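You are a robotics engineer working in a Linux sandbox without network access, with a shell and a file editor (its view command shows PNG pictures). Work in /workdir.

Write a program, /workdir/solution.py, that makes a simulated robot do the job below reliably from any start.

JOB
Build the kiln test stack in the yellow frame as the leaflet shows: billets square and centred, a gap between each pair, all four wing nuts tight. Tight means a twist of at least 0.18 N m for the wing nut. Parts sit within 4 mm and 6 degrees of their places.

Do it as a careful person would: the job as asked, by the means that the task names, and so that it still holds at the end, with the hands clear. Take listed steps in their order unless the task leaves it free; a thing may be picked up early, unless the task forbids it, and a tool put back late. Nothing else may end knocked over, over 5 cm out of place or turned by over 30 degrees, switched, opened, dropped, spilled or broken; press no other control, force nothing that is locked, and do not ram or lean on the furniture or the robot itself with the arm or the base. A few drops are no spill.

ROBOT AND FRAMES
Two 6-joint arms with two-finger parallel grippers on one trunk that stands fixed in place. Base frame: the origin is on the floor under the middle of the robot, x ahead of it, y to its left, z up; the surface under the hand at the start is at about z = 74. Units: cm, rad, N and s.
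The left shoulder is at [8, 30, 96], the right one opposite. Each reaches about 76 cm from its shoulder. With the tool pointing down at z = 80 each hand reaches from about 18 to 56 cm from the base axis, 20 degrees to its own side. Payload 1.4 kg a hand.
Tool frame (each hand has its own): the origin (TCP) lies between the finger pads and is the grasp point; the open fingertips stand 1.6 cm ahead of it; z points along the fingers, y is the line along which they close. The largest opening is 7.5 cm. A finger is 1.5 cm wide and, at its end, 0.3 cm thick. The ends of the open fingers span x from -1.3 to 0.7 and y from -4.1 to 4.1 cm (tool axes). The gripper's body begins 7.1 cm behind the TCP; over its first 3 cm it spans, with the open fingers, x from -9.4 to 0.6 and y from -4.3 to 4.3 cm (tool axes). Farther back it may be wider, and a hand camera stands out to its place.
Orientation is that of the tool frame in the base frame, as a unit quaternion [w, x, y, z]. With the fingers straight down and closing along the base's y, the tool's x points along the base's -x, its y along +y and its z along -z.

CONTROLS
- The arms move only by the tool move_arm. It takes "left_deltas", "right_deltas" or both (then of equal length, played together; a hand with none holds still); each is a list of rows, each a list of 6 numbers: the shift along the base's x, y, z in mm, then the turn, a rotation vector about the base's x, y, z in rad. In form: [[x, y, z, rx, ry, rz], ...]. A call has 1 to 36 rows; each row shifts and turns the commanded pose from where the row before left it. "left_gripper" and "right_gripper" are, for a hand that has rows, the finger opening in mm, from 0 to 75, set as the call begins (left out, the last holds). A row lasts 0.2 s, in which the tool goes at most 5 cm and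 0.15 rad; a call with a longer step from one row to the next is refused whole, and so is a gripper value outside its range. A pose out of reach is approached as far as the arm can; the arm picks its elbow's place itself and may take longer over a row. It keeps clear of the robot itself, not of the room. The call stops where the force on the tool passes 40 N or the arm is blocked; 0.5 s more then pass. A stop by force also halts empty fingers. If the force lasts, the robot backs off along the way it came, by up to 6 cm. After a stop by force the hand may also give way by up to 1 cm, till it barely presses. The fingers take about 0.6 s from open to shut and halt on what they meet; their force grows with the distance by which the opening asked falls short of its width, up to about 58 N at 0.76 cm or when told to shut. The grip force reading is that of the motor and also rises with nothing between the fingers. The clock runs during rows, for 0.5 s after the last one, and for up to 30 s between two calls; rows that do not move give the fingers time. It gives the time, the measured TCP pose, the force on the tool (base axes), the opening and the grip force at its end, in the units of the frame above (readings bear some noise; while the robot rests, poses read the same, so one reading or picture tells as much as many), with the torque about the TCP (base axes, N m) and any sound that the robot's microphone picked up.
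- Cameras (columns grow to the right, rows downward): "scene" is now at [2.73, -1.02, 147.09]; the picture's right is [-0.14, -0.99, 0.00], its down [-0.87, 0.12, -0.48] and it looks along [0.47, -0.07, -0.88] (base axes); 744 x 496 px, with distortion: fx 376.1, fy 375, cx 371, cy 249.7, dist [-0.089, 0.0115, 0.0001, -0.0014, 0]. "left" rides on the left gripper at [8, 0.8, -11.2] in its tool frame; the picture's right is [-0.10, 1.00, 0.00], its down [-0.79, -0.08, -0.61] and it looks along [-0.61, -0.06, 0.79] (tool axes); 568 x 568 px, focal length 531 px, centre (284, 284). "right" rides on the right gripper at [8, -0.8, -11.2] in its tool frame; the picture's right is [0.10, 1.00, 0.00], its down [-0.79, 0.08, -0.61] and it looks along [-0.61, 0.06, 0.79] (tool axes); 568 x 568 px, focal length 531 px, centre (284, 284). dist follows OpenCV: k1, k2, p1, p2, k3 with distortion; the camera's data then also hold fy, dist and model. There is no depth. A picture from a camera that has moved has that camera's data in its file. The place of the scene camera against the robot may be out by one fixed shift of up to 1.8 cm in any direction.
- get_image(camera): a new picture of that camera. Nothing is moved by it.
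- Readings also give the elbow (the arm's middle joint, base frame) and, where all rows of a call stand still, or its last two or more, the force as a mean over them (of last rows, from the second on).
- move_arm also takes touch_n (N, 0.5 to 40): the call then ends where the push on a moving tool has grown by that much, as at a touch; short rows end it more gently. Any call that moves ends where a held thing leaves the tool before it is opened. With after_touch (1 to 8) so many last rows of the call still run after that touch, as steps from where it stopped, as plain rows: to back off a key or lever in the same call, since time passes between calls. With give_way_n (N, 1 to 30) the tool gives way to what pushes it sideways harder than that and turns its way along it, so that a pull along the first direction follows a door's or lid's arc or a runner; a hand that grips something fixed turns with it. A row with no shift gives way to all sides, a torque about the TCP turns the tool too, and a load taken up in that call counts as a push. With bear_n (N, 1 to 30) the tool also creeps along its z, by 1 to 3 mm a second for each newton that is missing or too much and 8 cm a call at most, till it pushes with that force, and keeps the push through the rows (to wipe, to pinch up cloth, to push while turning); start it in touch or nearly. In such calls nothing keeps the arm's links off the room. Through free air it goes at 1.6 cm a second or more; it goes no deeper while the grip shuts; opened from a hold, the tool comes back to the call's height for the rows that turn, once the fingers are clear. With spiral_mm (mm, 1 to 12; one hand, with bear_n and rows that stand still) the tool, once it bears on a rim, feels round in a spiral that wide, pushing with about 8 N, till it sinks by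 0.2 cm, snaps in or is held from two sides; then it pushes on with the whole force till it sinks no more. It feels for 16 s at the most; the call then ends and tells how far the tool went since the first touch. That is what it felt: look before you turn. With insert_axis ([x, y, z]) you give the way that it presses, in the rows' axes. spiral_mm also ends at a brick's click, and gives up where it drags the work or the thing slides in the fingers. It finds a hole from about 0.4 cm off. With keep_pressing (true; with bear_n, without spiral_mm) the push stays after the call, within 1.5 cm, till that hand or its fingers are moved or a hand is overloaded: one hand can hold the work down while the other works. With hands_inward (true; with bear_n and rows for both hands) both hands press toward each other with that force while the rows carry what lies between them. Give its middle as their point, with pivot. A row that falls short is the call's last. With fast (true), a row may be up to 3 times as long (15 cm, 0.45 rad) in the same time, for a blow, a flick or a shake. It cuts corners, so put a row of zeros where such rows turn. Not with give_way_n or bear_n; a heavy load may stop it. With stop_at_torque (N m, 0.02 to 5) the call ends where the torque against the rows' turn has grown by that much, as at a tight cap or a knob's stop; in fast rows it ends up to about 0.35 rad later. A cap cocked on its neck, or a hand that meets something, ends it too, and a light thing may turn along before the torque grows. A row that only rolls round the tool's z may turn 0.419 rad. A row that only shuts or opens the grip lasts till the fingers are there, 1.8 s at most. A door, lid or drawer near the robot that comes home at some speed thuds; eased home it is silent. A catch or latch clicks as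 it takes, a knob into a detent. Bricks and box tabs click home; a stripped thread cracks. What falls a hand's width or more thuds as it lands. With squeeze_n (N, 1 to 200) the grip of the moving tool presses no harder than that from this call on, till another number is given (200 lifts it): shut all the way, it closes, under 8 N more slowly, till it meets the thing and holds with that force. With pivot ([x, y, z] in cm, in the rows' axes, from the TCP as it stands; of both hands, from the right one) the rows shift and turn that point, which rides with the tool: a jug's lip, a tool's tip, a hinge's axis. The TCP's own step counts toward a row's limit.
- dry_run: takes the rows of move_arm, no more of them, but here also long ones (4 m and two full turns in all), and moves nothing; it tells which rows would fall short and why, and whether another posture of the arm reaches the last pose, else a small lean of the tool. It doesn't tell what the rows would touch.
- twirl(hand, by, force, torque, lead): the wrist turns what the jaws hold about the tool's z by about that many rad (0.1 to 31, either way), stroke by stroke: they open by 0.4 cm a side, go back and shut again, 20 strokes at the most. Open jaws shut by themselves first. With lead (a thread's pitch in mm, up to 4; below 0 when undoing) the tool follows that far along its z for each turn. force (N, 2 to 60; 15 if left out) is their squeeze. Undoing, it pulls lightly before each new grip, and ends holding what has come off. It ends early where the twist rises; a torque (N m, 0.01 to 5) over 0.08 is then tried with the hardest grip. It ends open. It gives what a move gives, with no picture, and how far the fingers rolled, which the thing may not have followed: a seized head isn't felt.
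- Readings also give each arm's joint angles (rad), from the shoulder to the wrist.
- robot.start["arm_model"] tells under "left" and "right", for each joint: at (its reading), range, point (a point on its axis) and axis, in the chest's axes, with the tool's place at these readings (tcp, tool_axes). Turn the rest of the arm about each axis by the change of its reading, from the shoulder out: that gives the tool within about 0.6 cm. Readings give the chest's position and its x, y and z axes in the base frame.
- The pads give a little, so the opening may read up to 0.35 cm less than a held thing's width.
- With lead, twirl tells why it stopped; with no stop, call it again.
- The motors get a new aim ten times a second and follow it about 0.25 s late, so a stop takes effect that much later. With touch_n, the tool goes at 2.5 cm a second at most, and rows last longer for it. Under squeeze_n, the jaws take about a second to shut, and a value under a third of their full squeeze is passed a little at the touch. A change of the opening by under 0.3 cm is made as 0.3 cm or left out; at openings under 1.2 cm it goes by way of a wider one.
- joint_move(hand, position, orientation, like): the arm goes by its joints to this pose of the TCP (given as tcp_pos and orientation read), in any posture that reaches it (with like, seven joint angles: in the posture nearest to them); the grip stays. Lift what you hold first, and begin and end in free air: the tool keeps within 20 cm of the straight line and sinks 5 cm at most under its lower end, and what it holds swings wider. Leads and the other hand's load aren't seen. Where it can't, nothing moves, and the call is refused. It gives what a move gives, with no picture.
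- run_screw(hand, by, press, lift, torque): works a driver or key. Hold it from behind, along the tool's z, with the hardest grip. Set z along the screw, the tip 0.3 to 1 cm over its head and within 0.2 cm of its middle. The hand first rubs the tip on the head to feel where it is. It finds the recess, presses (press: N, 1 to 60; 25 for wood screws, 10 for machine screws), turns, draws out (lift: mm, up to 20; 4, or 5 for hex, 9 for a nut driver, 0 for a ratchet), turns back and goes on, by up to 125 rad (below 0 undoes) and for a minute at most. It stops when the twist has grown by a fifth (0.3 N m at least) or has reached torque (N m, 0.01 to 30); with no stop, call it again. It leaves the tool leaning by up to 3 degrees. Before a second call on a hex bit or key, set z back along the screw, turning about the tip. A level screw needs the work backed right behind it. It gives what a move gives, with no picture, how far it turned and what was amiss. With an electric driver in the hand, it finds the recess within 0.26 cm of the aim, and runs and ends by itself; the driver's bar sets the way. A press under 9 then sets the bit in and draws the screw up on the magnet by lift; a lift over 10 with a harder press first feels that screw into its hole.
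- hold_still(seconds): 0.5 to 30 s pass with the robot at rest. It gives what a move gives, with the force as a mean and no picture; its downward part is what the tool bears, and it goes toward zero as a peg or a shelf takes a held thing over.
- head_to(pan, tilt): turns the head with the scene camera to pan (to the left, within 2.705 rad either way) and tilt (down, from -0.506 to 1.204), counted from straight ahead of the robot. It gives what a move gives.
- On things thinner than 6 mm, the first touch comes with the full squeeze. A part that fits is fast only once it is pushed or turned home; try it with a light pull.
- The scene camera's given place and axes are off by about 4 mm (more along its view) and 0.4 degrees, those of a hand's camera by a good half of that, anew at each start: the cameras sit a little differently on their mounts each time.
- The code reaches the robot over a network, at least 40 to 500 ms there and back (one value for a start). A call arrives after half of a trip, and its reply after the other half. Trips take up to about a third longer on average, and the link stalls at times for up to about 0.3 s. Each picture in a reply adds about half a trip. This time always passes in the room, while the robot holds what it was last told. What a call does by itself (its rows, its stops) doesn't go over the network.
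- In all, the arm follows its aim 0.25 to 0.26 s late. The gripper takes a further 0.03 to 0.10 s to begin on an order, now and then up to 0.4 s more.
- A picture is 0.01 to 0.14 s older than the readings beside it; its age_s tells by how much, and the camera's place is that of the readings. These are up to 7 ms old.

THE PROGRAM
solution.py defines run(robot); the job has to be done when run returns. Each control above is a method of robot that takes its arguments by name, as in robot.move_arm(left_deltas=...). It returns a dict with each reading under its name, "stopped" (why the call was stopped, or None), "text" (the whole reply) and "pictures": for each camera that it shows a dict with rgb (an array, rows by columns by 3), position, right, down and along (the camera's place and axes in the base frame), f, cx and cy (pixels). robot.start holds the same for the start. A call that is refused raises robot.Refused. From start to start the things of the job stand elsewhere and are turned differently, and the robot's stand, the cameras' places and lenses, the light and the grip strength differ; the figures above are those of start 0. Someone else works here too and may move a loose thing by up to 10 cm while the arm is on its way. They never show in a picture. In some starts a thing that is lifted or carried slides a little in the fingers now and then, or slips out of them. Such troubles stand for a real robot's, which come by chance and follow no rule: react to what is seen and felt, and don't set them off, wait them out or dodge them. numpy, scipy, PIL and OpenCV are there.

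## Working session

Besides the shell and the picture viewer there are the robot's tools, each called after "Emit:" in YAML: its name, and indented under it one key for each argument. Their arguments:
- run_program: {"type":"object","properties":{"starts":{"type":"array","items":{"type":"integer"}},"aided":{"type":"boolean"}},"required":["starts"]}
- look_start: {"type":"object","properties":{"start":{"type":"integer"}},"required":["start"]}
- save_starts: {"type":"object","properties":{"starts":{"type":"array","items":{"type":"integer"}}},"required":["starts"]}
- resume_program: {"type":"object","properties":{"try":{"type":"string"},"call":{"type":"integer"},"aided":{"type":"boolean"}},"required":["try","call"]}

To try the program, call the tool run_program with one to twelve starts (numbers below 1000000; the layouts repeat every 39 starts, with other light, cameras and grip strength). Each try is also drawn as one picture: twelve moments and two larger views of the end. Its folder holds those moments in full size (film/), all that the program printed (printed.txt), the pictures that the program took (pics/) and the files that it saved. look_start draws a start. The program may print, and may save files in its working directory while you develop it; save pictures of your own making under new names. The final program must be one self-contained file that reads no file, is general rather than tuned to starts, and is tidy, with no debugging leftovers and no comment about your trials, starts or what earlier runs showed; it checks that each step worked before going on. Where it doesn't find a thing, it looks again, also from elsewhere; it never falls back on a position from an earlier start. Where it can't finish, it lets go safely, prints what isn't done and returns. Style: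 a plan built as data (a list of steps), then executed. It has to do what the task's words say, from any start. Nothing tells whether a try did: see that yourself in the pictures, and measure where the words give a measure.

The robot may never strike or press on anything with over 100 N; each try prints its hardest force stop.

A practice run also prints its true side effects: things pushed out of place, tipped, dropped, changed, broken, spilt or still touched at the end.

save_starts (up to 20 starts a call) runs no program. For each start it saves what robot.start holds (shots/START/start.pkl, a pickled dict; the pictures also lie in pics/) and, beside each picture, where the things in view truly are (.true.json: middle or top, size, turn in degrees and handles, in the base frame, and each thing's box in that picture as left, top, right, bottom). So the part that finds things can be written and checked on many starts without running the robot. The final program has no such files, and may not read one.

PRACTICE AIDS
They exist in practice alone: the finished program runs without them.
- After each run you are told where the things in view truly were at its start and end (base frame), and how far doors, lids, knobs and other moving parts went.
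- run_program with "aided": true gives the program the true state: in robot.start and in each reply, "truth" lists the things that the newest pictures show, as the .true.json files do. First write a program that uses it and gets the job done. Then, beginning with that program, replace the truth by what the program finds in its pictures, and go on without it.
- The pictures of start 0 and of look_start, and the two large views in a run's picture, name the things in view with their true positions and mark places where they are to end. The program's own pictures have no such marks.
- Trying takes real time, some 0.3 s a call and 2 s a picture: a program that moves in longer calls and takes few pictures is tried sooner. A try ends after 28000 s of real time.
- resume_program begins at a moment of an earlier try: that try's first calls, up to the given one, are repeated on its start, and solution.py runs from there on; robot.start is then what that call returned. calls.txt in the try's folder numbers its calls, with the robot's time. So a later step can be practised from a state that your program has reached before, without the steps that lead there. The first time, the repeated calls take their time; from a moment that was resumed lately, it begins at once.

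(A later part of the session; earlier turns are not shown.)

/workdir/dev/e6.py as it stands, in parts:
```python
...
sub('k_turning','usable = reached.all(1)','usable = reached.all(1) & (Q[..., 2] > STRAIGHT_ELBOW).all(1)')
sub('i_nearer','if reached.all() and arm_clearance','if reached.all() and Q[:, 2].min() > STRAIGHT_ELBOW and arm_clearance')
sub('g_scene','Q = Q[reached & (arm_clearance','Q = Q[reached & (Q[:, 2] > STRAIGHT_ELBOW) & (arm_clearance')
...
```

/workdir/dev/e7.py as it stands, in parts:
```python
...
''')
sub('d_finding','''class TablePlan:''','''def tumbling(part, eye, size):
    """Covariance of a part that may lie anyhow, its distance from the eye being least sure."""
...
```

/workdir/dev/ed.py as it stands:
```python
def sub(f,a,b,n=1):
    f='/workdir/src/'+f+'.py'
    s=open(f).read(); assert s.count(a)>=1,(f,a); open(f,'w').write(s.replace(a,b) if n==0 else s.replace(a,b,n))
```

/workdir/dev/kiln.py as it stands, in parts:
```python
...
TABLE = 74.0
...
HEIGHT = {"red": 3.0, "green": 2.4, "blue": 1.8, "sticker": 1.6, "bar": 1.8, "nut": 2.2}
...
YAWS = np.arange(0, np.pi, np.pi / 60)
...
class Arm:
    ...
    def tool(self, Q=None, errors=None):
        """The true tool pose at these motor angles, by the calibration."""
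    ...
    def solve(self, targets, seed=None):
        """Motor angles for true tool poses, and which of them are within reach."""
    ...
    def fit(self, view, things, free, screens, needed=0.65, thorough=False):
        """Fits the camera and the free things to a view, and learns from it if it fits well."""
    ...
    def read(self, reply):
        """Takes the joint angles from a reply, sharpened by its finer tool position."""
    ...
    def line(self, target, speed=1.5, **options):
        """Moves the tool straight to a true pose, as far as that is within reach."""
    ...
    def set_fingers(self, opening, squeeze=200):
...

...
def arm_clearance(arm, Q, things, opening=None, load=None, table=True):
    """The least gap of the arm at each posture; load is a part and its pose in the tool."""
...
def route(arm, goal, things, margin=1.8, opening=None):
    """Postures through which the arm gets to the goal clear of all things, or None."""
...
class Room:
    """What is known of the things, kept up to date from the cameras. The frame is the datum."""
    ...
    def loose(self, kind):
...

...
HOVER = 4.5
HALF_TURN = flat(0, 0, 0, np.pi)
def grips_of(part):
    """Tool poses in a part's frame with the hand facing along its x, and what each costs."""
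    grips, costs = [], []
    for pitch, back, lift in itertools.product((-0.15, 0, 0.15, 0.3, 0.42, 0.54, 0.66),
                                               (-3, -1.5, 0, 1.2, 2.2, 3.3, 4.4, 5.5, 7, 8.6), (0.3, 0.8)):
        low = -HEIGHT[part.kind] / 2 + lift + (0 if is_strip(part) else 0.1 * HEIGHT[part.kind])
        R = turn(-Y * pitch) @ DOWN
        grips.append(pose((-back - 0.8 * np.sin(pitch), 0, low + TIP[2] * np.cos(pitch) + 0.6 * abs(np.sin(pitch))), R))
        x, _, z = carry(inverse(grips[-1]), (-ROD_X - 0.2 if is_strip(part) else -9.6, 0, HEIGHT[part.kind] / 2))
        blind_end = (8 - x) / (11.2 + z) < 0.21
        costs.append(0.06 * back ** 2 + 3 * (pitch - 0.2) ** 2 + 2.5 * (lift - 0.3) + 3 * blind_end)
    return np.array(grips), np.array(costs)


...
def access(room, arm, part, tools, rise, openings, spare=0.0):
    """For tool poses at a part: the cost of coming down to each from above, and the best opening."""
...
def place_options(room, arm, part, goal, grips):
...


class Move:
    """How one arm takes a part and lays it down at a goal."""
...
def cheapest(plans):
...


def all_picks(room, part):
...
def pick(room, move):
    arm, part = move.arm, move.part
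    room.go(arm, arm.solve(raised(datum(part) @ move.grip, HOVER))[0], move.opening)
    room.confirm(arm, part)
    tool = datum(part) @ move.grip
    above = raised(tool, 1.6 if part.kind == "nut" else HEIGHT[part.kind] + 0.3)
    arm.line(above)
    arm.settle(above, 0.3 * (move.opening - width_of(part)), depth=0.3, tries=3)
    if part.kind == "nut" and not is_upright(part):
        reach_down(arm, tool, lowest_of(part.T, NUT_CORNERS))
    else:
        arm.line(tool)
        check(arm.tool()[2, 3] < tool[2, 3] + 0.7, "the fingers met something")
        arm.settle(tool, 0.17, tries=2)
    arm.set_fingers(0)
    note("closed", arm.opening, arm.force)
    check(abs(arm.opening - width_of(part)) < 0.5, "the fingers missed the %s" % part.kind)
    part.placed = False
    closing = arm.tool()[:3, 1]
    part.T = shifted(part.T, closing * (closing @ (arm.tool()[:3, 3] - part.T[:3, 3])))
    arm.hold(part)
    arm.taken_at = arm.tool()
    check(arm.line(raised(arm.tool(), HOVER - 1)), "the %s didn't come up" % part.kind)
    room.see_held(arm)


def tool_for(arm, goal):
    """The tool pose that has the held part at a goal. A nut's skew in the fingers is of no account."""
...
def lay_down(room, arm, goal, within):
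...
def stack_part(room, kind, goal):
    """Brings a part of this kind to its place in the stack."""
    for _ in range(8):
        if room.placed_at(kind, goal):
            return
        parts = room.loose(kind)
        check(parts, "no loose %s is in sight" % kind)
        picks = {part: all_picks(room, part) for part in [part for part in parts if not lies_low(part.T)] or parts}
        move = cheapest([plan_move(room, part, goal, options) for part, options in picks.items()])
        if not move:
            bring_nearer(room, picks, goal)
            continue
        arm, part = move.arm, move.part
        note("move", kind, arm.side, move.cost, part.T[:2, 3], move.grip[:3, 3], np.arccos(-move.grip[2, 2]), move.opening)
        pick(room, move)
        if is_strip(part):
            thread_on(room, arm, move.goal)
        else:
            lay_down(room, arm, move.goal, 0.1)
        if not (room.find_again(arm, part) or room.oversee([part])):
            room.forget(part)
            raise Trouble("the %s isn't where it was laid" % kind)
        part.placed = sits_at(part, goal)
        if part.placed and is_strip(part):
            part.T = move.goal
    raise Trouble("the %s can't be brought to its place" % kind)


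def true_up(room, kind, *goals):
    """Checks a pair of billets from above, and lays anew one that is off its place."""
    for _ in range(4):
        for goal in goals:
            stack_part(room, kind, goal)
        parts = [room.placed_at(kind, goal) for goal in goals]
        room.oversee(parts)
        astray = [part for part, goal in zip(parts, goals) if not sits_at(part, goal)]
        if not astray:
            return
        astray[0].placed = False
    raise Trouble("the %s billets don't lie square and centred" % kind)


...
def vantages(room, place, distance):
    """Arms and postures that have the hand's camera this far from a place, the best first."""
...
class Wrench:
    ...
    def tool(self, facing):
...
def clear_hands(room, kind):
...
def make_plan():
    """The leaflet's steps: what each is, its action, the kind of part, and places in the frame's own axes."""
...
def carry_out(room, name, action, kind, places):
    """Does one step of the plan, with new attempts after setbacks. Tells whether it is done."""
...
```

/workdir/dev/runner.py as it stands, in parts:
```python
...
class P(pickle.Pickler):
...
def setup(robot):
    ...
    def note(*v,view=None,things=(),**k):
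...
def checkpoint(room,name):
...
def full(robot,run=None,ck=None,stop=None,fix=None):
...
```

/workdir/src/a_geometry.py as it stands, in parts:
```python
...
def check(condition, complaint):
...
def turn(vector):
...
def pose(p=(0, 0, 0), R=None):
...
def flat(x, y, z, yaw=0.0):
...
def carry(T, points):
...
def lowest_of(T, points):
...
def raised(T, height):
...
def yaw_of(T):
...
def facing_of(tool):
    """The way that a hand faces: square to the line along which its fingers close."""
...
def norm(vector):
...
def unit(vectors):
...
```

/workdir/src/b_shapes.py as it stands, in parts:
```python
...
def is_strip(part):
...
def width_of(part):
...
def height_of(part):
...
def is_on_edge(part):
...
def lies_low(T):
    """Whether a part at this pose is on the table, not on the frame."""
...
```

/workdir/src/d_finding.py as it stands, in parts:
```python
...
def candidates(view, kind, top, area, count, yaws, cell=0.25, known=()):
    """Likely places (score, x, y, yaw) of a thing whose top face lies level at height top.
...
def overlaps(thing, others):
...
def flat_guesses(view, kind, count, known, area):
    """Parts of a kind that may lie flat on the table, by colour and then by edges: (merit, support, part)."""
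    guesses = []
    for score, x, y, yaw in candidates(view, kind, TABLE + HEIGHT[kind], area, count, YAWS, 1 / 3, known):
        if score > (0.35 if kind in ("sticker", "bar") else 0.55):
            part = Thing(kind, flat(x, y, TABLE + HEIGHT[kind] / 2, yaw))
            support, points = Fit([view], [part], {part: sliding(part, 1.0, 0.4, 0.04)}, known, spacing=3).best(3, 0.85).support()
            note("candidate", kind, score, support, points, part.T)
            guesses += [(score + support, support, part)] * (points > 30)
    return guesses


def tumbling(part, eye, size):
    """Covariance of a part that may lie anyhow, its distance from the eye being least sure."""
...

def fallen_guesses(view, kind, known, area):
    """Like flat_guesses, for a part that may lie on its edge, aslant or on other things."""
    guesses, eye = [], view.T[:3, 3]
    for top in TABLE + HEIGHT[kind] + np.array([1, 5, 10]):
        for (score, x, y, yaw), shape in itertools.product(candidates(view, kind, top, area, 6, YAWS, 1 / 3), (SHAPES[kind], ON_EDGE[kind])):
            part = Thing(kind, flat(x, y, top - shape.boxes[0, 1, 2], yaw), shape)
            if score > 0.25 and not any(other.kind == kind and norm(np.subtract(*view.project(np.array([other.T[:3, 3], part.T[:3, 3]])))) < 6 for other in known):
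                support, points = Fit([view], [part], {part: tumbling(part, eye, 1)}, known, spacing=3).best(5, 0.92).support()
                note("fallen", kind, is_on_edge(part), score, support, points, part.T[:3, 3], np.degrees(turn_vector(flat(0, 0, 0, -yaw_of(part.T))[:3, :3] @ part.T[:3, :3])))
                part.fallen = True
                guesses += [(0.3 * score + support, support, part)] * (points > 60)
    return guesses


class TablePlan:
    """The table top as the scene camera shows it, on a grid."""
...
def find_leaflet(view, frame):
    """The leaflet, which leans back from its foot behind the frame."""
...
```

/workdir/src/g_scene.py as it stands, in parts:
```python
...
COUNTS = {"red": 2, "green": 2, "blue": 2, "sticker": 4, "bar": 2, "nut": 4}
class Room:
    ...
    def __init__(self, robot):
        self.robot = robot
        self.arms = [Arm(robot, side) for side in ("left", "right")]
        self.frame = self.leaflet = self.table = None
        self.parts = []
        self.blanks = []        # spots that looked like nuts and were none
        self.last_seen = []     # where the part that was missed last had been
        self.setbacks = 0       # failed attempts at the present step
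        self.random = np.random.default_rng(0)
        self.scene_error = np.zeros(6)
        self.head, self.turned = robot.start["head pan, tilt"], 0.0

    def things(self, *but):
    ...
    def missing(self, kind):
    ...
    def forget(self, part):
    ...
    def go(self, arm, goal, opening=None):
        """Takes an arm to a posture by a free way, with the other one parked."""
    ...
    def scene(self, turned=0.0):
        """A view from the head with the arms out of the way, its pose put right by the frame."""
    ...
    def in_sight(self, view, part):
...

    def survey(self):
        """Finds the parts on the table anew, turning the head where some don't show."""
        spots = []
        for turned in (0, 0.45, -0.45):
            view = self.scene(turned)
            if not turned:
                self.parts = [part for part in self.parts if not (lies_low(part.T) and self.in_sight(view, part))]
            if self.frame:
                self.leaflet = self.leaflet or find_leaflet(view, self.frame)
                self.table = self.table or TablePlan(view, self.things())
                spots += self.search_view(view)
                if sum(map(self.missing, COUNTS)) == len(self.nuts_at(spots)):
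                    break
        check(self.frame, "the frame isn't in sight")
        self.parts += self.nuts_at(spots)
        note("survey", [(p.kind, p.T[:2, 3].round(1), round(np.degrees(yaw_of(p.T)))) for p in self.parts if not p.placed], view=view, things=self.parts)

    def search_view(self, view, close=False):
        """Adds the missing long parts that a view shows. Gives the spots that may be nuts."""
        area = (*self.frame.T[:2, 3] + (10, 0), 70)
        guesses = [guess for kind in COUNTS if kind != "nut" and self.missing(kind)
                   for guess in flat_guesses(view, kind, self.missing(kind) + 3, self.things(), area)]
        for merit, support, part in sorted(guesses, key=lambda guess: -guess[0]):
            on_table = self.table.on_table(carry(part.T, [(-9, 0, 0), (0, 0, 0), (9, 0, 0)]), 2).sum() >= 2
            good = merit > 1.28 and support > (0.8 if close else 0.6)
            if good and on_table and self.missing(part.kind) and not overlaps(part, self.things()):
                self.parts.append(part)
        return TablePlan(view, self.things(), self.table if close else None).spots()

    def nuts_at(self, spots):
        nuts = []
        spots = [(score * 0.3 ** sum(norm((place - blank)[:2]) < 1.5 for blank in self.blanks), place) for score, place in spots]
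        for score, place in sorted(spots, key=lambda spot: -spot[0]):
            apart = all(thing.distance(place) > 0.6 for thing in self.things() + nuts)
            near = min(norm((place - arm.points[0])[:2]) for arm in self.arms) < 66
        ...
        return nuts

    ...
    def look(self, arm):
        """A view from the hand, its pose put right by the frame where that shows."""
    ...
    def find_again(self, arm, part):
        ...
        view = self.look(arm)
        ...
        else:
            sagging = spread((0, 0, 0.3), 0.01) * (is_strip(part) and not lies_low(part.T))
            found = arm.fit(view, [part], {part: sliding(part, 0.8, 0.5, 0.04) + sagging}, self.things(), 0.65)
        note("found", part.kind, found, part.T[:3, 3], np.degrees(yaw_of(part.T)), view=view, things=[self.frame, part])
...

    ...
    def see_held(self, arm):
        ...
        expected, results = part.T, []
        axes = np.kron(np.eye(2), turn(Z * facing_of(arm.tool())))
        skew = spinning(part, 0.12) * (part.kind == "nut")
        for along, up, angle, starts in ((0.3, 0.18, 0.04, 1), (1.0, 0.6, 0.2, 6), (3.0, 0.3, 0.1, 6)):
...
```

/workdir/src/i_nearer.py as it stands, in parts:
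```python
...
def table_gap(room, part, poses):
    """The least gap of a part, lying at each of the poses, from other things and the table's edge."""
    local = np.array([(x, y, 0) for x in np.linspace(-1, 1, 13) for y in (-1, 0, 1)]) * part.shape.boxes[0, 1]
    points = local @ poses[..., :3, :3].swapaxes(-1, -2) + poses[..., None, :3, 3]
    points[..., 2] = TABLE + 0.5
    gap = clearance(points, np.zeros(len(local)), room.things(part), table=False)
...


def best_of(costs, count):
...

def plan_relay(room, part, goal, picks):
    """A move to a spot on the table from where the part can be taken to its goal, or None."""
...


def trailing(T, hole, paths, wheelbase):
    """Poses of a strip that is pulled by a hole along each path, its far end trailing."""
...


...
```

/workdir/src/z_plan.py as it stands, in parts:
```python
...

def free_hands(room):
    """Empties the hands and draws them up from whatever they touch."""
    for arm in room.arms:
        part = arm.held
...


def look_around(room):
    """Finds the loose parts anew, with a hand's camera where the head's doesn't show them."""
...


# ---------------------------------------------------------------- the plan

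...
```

```bash
cd /workdir/dev; cat > e8.py <<'E'
from ed import sub
sub('d_finding','def fallen_guesses(view, kind, known, area):','def fallen_guesses(view, kind, count, known, area):')
sub('d_finding','candidates(view, kind, top, area, 6, YAWS','candidates(view, kind, top, area, count, YAWS')
s=open('/workdir/src/g_scene.py').read()
a=s.index('    def survey(self):'); b=s.index('    def nuts_at(')
s=s[:a]+'''    def survey(self):
        """Finds the parts on the table anew, turning the head where some don't show."""
        spots = []
        for turned in (0, 0.45, -0.45):
            view = self.scene(turned)
            if not turned:
                self.parts = [part for part in self.parts if not ((part.fallen or lies_low(part.T)) and self.in_sight(view, part))]
            if self.frame:
                self.leaflet = self.leaflet or find_leaflet(view, self.frame)
                self.table = self.table or TablePlan(view, self.things())
                self.search(view, [flat_guesses], self.frame.T[:3, 3] + 10 * X, 70, 0.6)
                spots += TablePlan(view, self.things()).spots()
                if sum(map(self.missing, COUNTS)) == len(self.nuts_at(spots)):
                    break
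        check(self.frame, "the frame isn't in sight")
        self.parts += self.nuts_at(spots)
        note("survey", [(p.kind, p.T[:2, 3].round(1), round(np.degrees(yaw_of(p.T)))) for p in self.parts if not p.placed], view=view, things=self.parts)

    def search(self, view, guessers, place, radius, needed):
        """Adds the missing long parts that a view shows around a place with the needed support."""
        guesses = [guess for kind in COUNTS if kind != "nut" and self.missing(kind) for guesser in guessers
                   for guess in guesser(view, kind, 7 if radius > 10 else 2, self.things(), (*place[:2], radius))]
        for _, support, part in sorted(guesses, key=lambda guess: -guess[0]):
            on_table = self.table.on_table(carry(part.T, [(-9, 0, 0), (0, 0, 0), (9, 0, 0)]), 2).sum() >= 2
            if support > needed and on_table and self.missing(part.kind) and not overlaps(part, self.things()):
                self.parts.append(part)

'''+s[b:]
open('/workdir/src/g_scene.py','w').write(s)
sub('d_finding','''            guesses += [(score + support, support, part)] * (points > 30)''','''            guesses += [(support + 0.5 * score, support, part)] * (points > 30 and score + support > 1.28)''')
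sub('d_finding','''                guesses += [(0.3 * score + support, support, part)] * (points > 60)''','''                guesses += [(support + 0.5 * score - 0.04, support, part)] * (points > 60)''')
sub('g_scene','''        else:
            sagging =''','''        elif part.fallen:
            found = arm.fit(view, [part], {part: tumbling(part, view.T[:3, 3], 0.25)}, self.things(), 0.65)
        else:
            sagging =''')
sub('g_scene','''        axes = np.kron(np.eye(2), turn(Z * facing_of(arm.tool())))
''','''        closing = arm.tool()[:3, 1]
        ahead = unit(np.cross(closing, Z))
        axes = np.kron(np.eye(2), np.array([ahead, closing, np.cross(ahead, closing)]).T)
''')
sub('h_parts','''    grips, costs = [], []
''','''    grips, costs, height = [], [], height_of(part)
''')
sub('h_parts','''        low = -HEIGHT[part.kind] / 2 + lift + (0 if is_strip(part) else 0.1 * HEIGHT[part.kind])
''','''        low = height / 2 - 1.5 + lift / 2 if is_on_edge(part) else lift - height * (0.5 if is_strip(part) else 0.4)
''')
sub('h_parts','else -9.6, 0, HEIGHT[part.kind] / 2))','else -9.6, 0, height / 2))')
sub('h_parts','else HEIGHT[part.kind] + 0.3)','else min(height_of(part), 3) + 0.3)')
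sub('h_parts','''        picks = {part: all_picks(room, part) for part in [part''','''        picks = {part: all_picks(room, part) for part in [part''')
s=open('/workdir/src/i_nearer.py').read()
a=s.index('def plan_relay('); b=s.index('def trailing(')
s=s[:a]+'''def free_spots(room, part, gap):
    """Poses in which a part would lie on the table with a gap around it, the nearer ones first."""
    x, y, _ = part.T[:3, 3]
    z, wide = TABLE + height_of(part) / 2, 32 if lies_low(part.T) else 45
    spots = np.array([flat(*values) for values in room.random.uniform((28, y - wide, z, -1.3), (56, y + wide, z, 1.3), (1500, 4))])
    spots = spots[table_gap(room, part, spots) > gap]
    return spots[np.argsort(np.linalg.norm(spots[:, :2, 3] - (x, y), axis=1) + room.random.uniform(0, 25, len(spots)))[:120]]


def plan_transfer(room, part, picks, spots, onward):
    """The best move of a part to one of some spots, each with a cost of going on from it, or None."""
    grips, grip_costs = grips_of(part)
    onward = onward + 0.03 * np.linalg.norm(spots[:, :2, 3] - part.T[:2, 3], axis=1)
    spots, onward = spots[np.isfinite(onward)], onward[np.isfinite(onward)]
    moves = []
    for arm, (costs, openings, ways) in picks.items():
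        for i in best_of(costs + grip_costs, 4 if len(spots) else 0):
            flip = HALF_TURN if ways[i] else pose()
            total = onward + costs[i] + grip_costs[i] + access(room, arm, part, spots @ grips[i], HOVER, [width_of(part) + 1.7])[0]
            moves.append(Move(total.min(), arm, part, flip @ grips[i], openings[i], spots[total.argmin()] @ flip))
    return cheapest(moves)


def plan_relay(room, part, goal, picks):
    """A move to a spot on the table from where the part can be taken to its goal, or None."""
    grips, grip_costs = grips_of(part)
    spots = free_spots(room, part, 1.2)
    onward = np.full(len(spots), np.inf)
    for arm in room.arms if len(spots) else ():
        costs = place_options(room, arm, part, goal, grips)[0] + grip_costs
        for i in best_of(np.where(np.abs(grips[:, 0, 3]) < 5, costs, np.inf), 2):
            onward = np.minimum(onward, costs[i] + access(room, arm, part, spots @ grips[i], HOVER, [width_of(part) + 1.7], 0.12)[0])
    return plan_transfer(room, part, picks, spots, onward)


def lay_flat(room, part):
    """Lays a fallen part flat on the table. One on its edge is leaned over till it drops on its face."""
    spots = free_spots(room, part, 2.8 if is_on_edge(part) else 1.2)
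    if is_on_edge(part):
        corners = list(itertools.product(*part.shape.boxes[0].T))
        leaning = [spot @ pose(R=turn(X * room.random.choice((-0.87, 0.87)))) for spot in spots]
        spots = np.array([raised(T, TABLE + 0.25 - lowest_of(T, corners)) for T in leaning]).reshape(-1, 4, 4)
    move = plan_transfer(room, part, all_picks(room, part), spots, 0.1 * np.abs(spots[:, 0, 3] - 40))
    check(move, "the fallen %s can't be taken as it lies" % part.kind)
    note("lay flat", move.arm.side, move.cost, part.T[:3, 3], is_on_edge(part), move.grip[:3, 3], np.arccos(-move.grip[2, 2]), move.goal[:2, 3], np.degrees(yaw_of(move.goal)))
    arm = move.arm
    pick(room, move)
    if not is_on_edge(part):
        lay_down(room, arm, move.goal, 0.3)
        part.fallen = False
        return
    room.go(arm, arm.solve(raised(tool_for(arm, move.goal), 3))[0])
    arm.line(tool_for(arm, move.goal), 1.0)
    arm.held = None
    room.forget(part)
    arm.set_fingers(width_of(part) + 0.7)
    arm.line(arm.tool() @ pose(-3 * Z), 0.7)
    arm.line(raised(arm.tool(), 3))


'''+s[b:]
open('/workdir/src/i_nearer.py','w').write(s)
sub('i_nearer','''    points = local @ poses[..., :3, :3].swapaxes(-1, -2) + poses[..., None, :3, 3]
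''','''    points = local @ poses[..., :3, :3].swapaxes(-1, -2) + poses[..., None, :3, 3]
''')
s=open('/workdir/src/z_plan.py').read()
a=s.index('def look_around('); b=s.index('# ---------------------------------------------------------------- the plan')
s=s[:a]+'''def look_at(room, place, distance, choice=0):
    """A view of a place from a hand's camera, or None if no hand gets there."""
    options = vantages(room, place, distance)
    if options:
        arm, q = options[choice % len(options)]
        room.go(arm, q, 7.5)
        return room.look(arm)


def examine(room, part):
    """Finds from close by how a part lies that has turned up somewhere new."""
    room.parts.remove(part)
    for choice in range(2):
        count, view = len(room.parts), look_at(room, part.T[:3, 3], 27, room.setbacks - 1 + choice, [part])
        if view:
            room.search(view, [flat_guesses, fallen_guesses], part.T[:3, 3], 6, 0.72)
            note("examined", part.kind, [(p.kind, p.fallen, is_on_edge(p), p.T[:3, 3]) for p in room.parts[count:]], view=view, things=room.parts)
        if len(room.parts) > count:
            return


def look_around(room):
    """Finds the loose parts anew, with a hand's camera where the head's doesn't show them."""
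    before = [part for part in room.parts if not part.fallen]
    room.survey()
    behind = [carry(room.frame.T, (18, y, 0)) for y in (0, 14, -14)]
    if any(room.missing(kind) for kind in COUNTS if kind != "nut"):
        view = room.scene()
        room.search(view, [fallen_guesses], (room.last_seen + behind)[0], 35, 0.62)
        note("fallen?", [(p.kind, is_on_edge(p), p.T[:3, 3]) for p in room.parts if p.fallen], view=view, things=room.parts)
    for part in [part for part in room.parts if part.kind != "nut"]:
        if not any(old.kind == part.kind and norm(old.T[:3, 3] - part.T[:3, 3]) < 1.0 for old in before):
            examine(room, part)
    for place in room.last_seen + behind:
        view = any(map(room.missing, COUNTS)) and look_at(room, np.r_[place[:2], TABLE], 34, room.setbacks - 1)
        if view:
            room.search(view, [flat_guesses, fallen_guesses], place, 22, 0.8)
            spots = TablePlan(view, room.things(), room.table).spots()
            room.parts += room.nuts_at([(score / 3, spot) for score, spot in spots if norm((spot - place)[:2]) < 18])
            note("searched", [kind for kind in COUNTS if room.missing(kind)], view=view, things=room.parts)


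def recover(room):
    """Gets back to where a step can begin: hands empty, parts flat on the table, the top billets true."""
    free_hands(room)
    look_around(room)
    for _ in range(4):
        fallen = [part for part in room.parts if part.fallen]
        if fallen:
            part = max(fallen, key=lambda part: part.T[2, 3])
            lay_flat(room, part)
            if part not in room.parts:
                look_around(room)
    height = max((part.T[2, 3] for part in room.parts if part.placed), default=0)
    if room.top_billets and height < room.top_billets[1][2, 3] + 0.5:
        true_up(room, *room.top_billets)


'''+s[b:]
open('/workdir/src/z_plan.py','w').write(s)
sub('z_plan','''                free_hands(room)
                look_around(room)
            action''','''                recover(room)
            action''')
sub('z_plan','''def look_at(room, place, distance, choice=0):
    """A view of a place from a hand's camera, or None if no hand gets there."""
    options = vantages(room, place, distance)
    if options:
        arm, q = options[choice % len(options)]
        room.go(arm, q, 7.5)
        return room.look(arm)


def examine(room, part):
    """Finds from close by how a part lies that has turned up somewhere new."""
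    room.parts.remove(part)
    for choice in range(2):
        count, view = len(room.parts), look_at(room, part.T[:3, 3], 27, room.setbacks - 1 + choice, [part])
        if view:
            room.search(view, [flat_guesses, fallen_guesses], part.T[:3, 3], 6, 0.72)
            note("examined", part.kind, [(p.kind, p.fallen, is_on_edge(p), p.T[:3, 3]) for p in room.parts[count:]], view=view, things=room.parts)
        if len(room.parts) > count:
            return
''','''def look_at(room, place, distance, choice):
    """Takes a hand's camera to one of the vantages of a place. Gives the arm, or None if none gets there."""
    options = vantages(room, place, distance)
    if options:
        arm, q = options[(room.setbacks - 1 + choice) % len(options)]
        room.go(arm, q, 7.5)
        return arm


def examine(room, part):
    """Finds from close by how a part lies that has turned up somewhere new."""
    for choice in range(2):
        arm = look_at(room, part.T[:3, 3], 27, choice)
        if not arm:
            return
        view = room.look(arm)
        room.parts.remove(part)
        count = len(room.parts)
        room.search(view, [flat_guesses, fallen_guesses], part.T[:3, 3], 6, 0.72)
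        note("examined", part.kind, [(p.kind, p.fallen, is_on_edge(p), p.T[:3, 3]) for p in room.parts[count:]], view=view, things=room.parts)
        if len(room.parts) > count:
            return
        room.parts.append(part)
    if part.fallen:
        room.forget(part)
''')
sub('z_plan','''        view = any(map(room.missing, COUNTS)) and look_at(room, np.r_[place[:2], TABLE], 34, room.setbacks - 1)
        if view:
''','''        arm = any(map(room.missing, COUNTS)) and look_at(room, np.r_[place[:2], TABLE], 34, 0)
        if arm:
            view = room.look(arm)
''')
sub('g_scene','''        self.setbacks = 0 ''','''        self.top_billets = None     # the kind and places of the pair that was trued up last
        self.setbacks = 0 ''')
sub('h_parts','''        if not astray:
            return
''','''        if not astray:
            room.top_billets = kind, *goals
            return
''')
E
python3 e8.py; bash mk.sh; python3 undef.py 2>&1 | grep -v "unused local" | head
cat >> runner.py <<'E'
_resume3=resume
def resume(robot,run,name):
    room=_resume3(robot,run,name)
    if not hasattr(room,'top_billets'): room.top_billets=None
    for p in room.parts+[room.frame,room.leaflet]:
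        if not hasattr(p,'fallen'): p.fallen=False
    for a in room.arms:
        if not hasattr(a,'surprise'): a.surprise=0
    return room
E
grep CHECKPOINT ../runs/031_start42/notes.txt | tr '\n' ';'; grep CHECKPOINT ../runs/031_start57/notes.txt | tr '\n' ';'
```

```text
unused {'run', 'billet_shape', 'strip_shape'}
29 CHECKPOINT 0 call 29 t 71.10;48 CHECKPOINT 1 call 48 t 105.70;69 CHECKPOINT 2 call 69 t 152.60;72 CHECKPOINT 3 call 72 t 163.80;117 CHECKPOINT 4 call 117 t 247.80;154 CHECKPOINT 5 call 154 t 297.90;173 CHECKPOINT 6 call 173 t 330.10;197 CHECKPOINT 7 call 197 t 377.20;200 CHECKPOINT 8 call 200 t 387.00;249 CHECKPOINT 9 call 249 t 458.60;29 CHECKPOINT 0 call 29 t 68.70;90 CHECKPOINT 1 call 90 t 168.50;111 CHECKPOINT 2 call 111 t 202.00;135 CHECKPOINT 3 call 135 t 254.40;153 CHECKPOINT 4 call 153 t 286.00;179 CHECKPOINT 5 call 179 t 324.50;222 CHECKPOINT 6 call 222 t 414.10;242 CHECKPOINT 7 call 242 t 453.60;245 CHECKPOINT 8 call 245 t 463.90;272 CHECKPOINT 9 call 272 t 503.40;301 CHECKPOINT 10 call 301 t 561.60;319 CHECKPOINT 11 call 319 t 589.70;358 CHECKPOINT 12 call 358 t 649.50;361 CHECKPOINT 13 call 361 t 658.50;387 CHECKPOINT 14 call 387 t 694.10;412 CHECKPOINT 15 call 412 t 737.20;481 CHECKPOINT 16 call 481 t 872.30;556 CHECKPOINT 17 call 556 t 1059.40;595 CHECKPOINT 18 call 595 t 1146.50;626 CHECKPOINT 19 call 626 t 1293.00;657 CHECKPOINT 20 call 657 t 1353.90;739 CHECKPOINT 21 call 739 t 1561.20;
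```

```bash
cd /workdir/dev; cat > t_drop.py <<'E'
import os
for k in ('OMP_NUM_THREADS','OPENBLAS_NUM_THREADS','MKL_NUM_THREADS'): os.environ[k]='1'
import sys; sys.path.insert(0,'/workdir/dev')
import kiln as K, runner as R, numpy as np, cv2, traceback, time
from kiln import *
def drop(room,kind,where,rng):
    parts=room.loose(kind); opts=[]
    for part in parts:
        grips,gc=grips_of(part)
        for arm,(c,o,w) in all_picks(room,part).items():
            i=np.argmin(c+gc); opts.append(Move((c+gc)[i],arm,part,(HALF_TURN if w[i] else pose())@grips[i],o[i],None))
    m=cheapest(opts)
    if not m: return False
    pick(room,m); arm=m.arm
    for _ in range(300):
        if where=='parts':
            o=[p for p in room.parts if p.kind in('red','green','blue') and p is not m.part and lies_low(p.T)]; c=o[rng.integers(len(o))].T[:3,3]+rng.normal(0,(3,3,0))+Z*rng.uniform(6,12); roll=0
        elif where=='frame': c=room.frame.T[:3,3]+rng.normal(0,(6,9,0))+Z*rng.uniform(18,20); roll=0
        else: c=free_spots(room,m.part,2.5)[rng.integers(20)][:3,3]+Z*rng.uniform(3,5); roll=rng.choice([-1,1])*1.05
        T=tool_for(arm,flat(*c,rng.uniform(-3.2,3.2))@pose(R=turn(X*roll))); q,ok=arm.solve(T)
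        if ok and q[2]>.6 and arm_clearance(arm,q[None],room.things(m.part),7,(m.part,arm.grip))[0]>1 and route(arm,q,room.things(m.part)): break
    room.go(arm,q); arm.held=None; room.forget(m.part); arm.set_fingers(7); arm.line(raised(arm.tool(),2))
    K.note('DROPPED',kind,where,c)
    return True
def run(robot):
    cv2.setNumThreads(1); robot=R.setup(robot); room=Room(robot); rng=np.random.default_rng(robot.number)
    plan=make_plan(); carry_out(room,*plan[0]); R.checkpoint(room,0)
    print('missing',[k for k in COUNTS if room.missing(k)])
    S=[[('sticker','edge'),('red','parts'),('bar','frame')],[('sticker','parts'),('green','frame'),('blue','edge')],[('sticker','frame'),('bar','edge'),('blue','parts')]][robot.number%3]
    for i,(kind,where) in enumerate(S):
        try:
            if not drop(room,kind,where,rng): print('no pick',kind); continue
        except Trouble as t: print('staging',t)
        R.checkpoint(room,100+i)
        for room.setbacks in (1,2,3):
            try:
                t0=time.process_time(); recover(room); print(kind,where,'attempt',room.setbacks,'missing',[k for k in COUNTS if room.missing(k)],'cpu %.0f'%(time.process_time()-t0))
                if not any(room.missing(k) for k in COUNTS if k!='nut'): break
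            except Trouble as t: print(kind,where,t); K.note('TROUBLE',t)
            except Exception: print(traceback.format_exc()[-700:]); return
        room.setbacks=0
    clear_hands(room,None); room.scene()
E
cp t_drop.py ../solution.py
```

```text
(no output)
```

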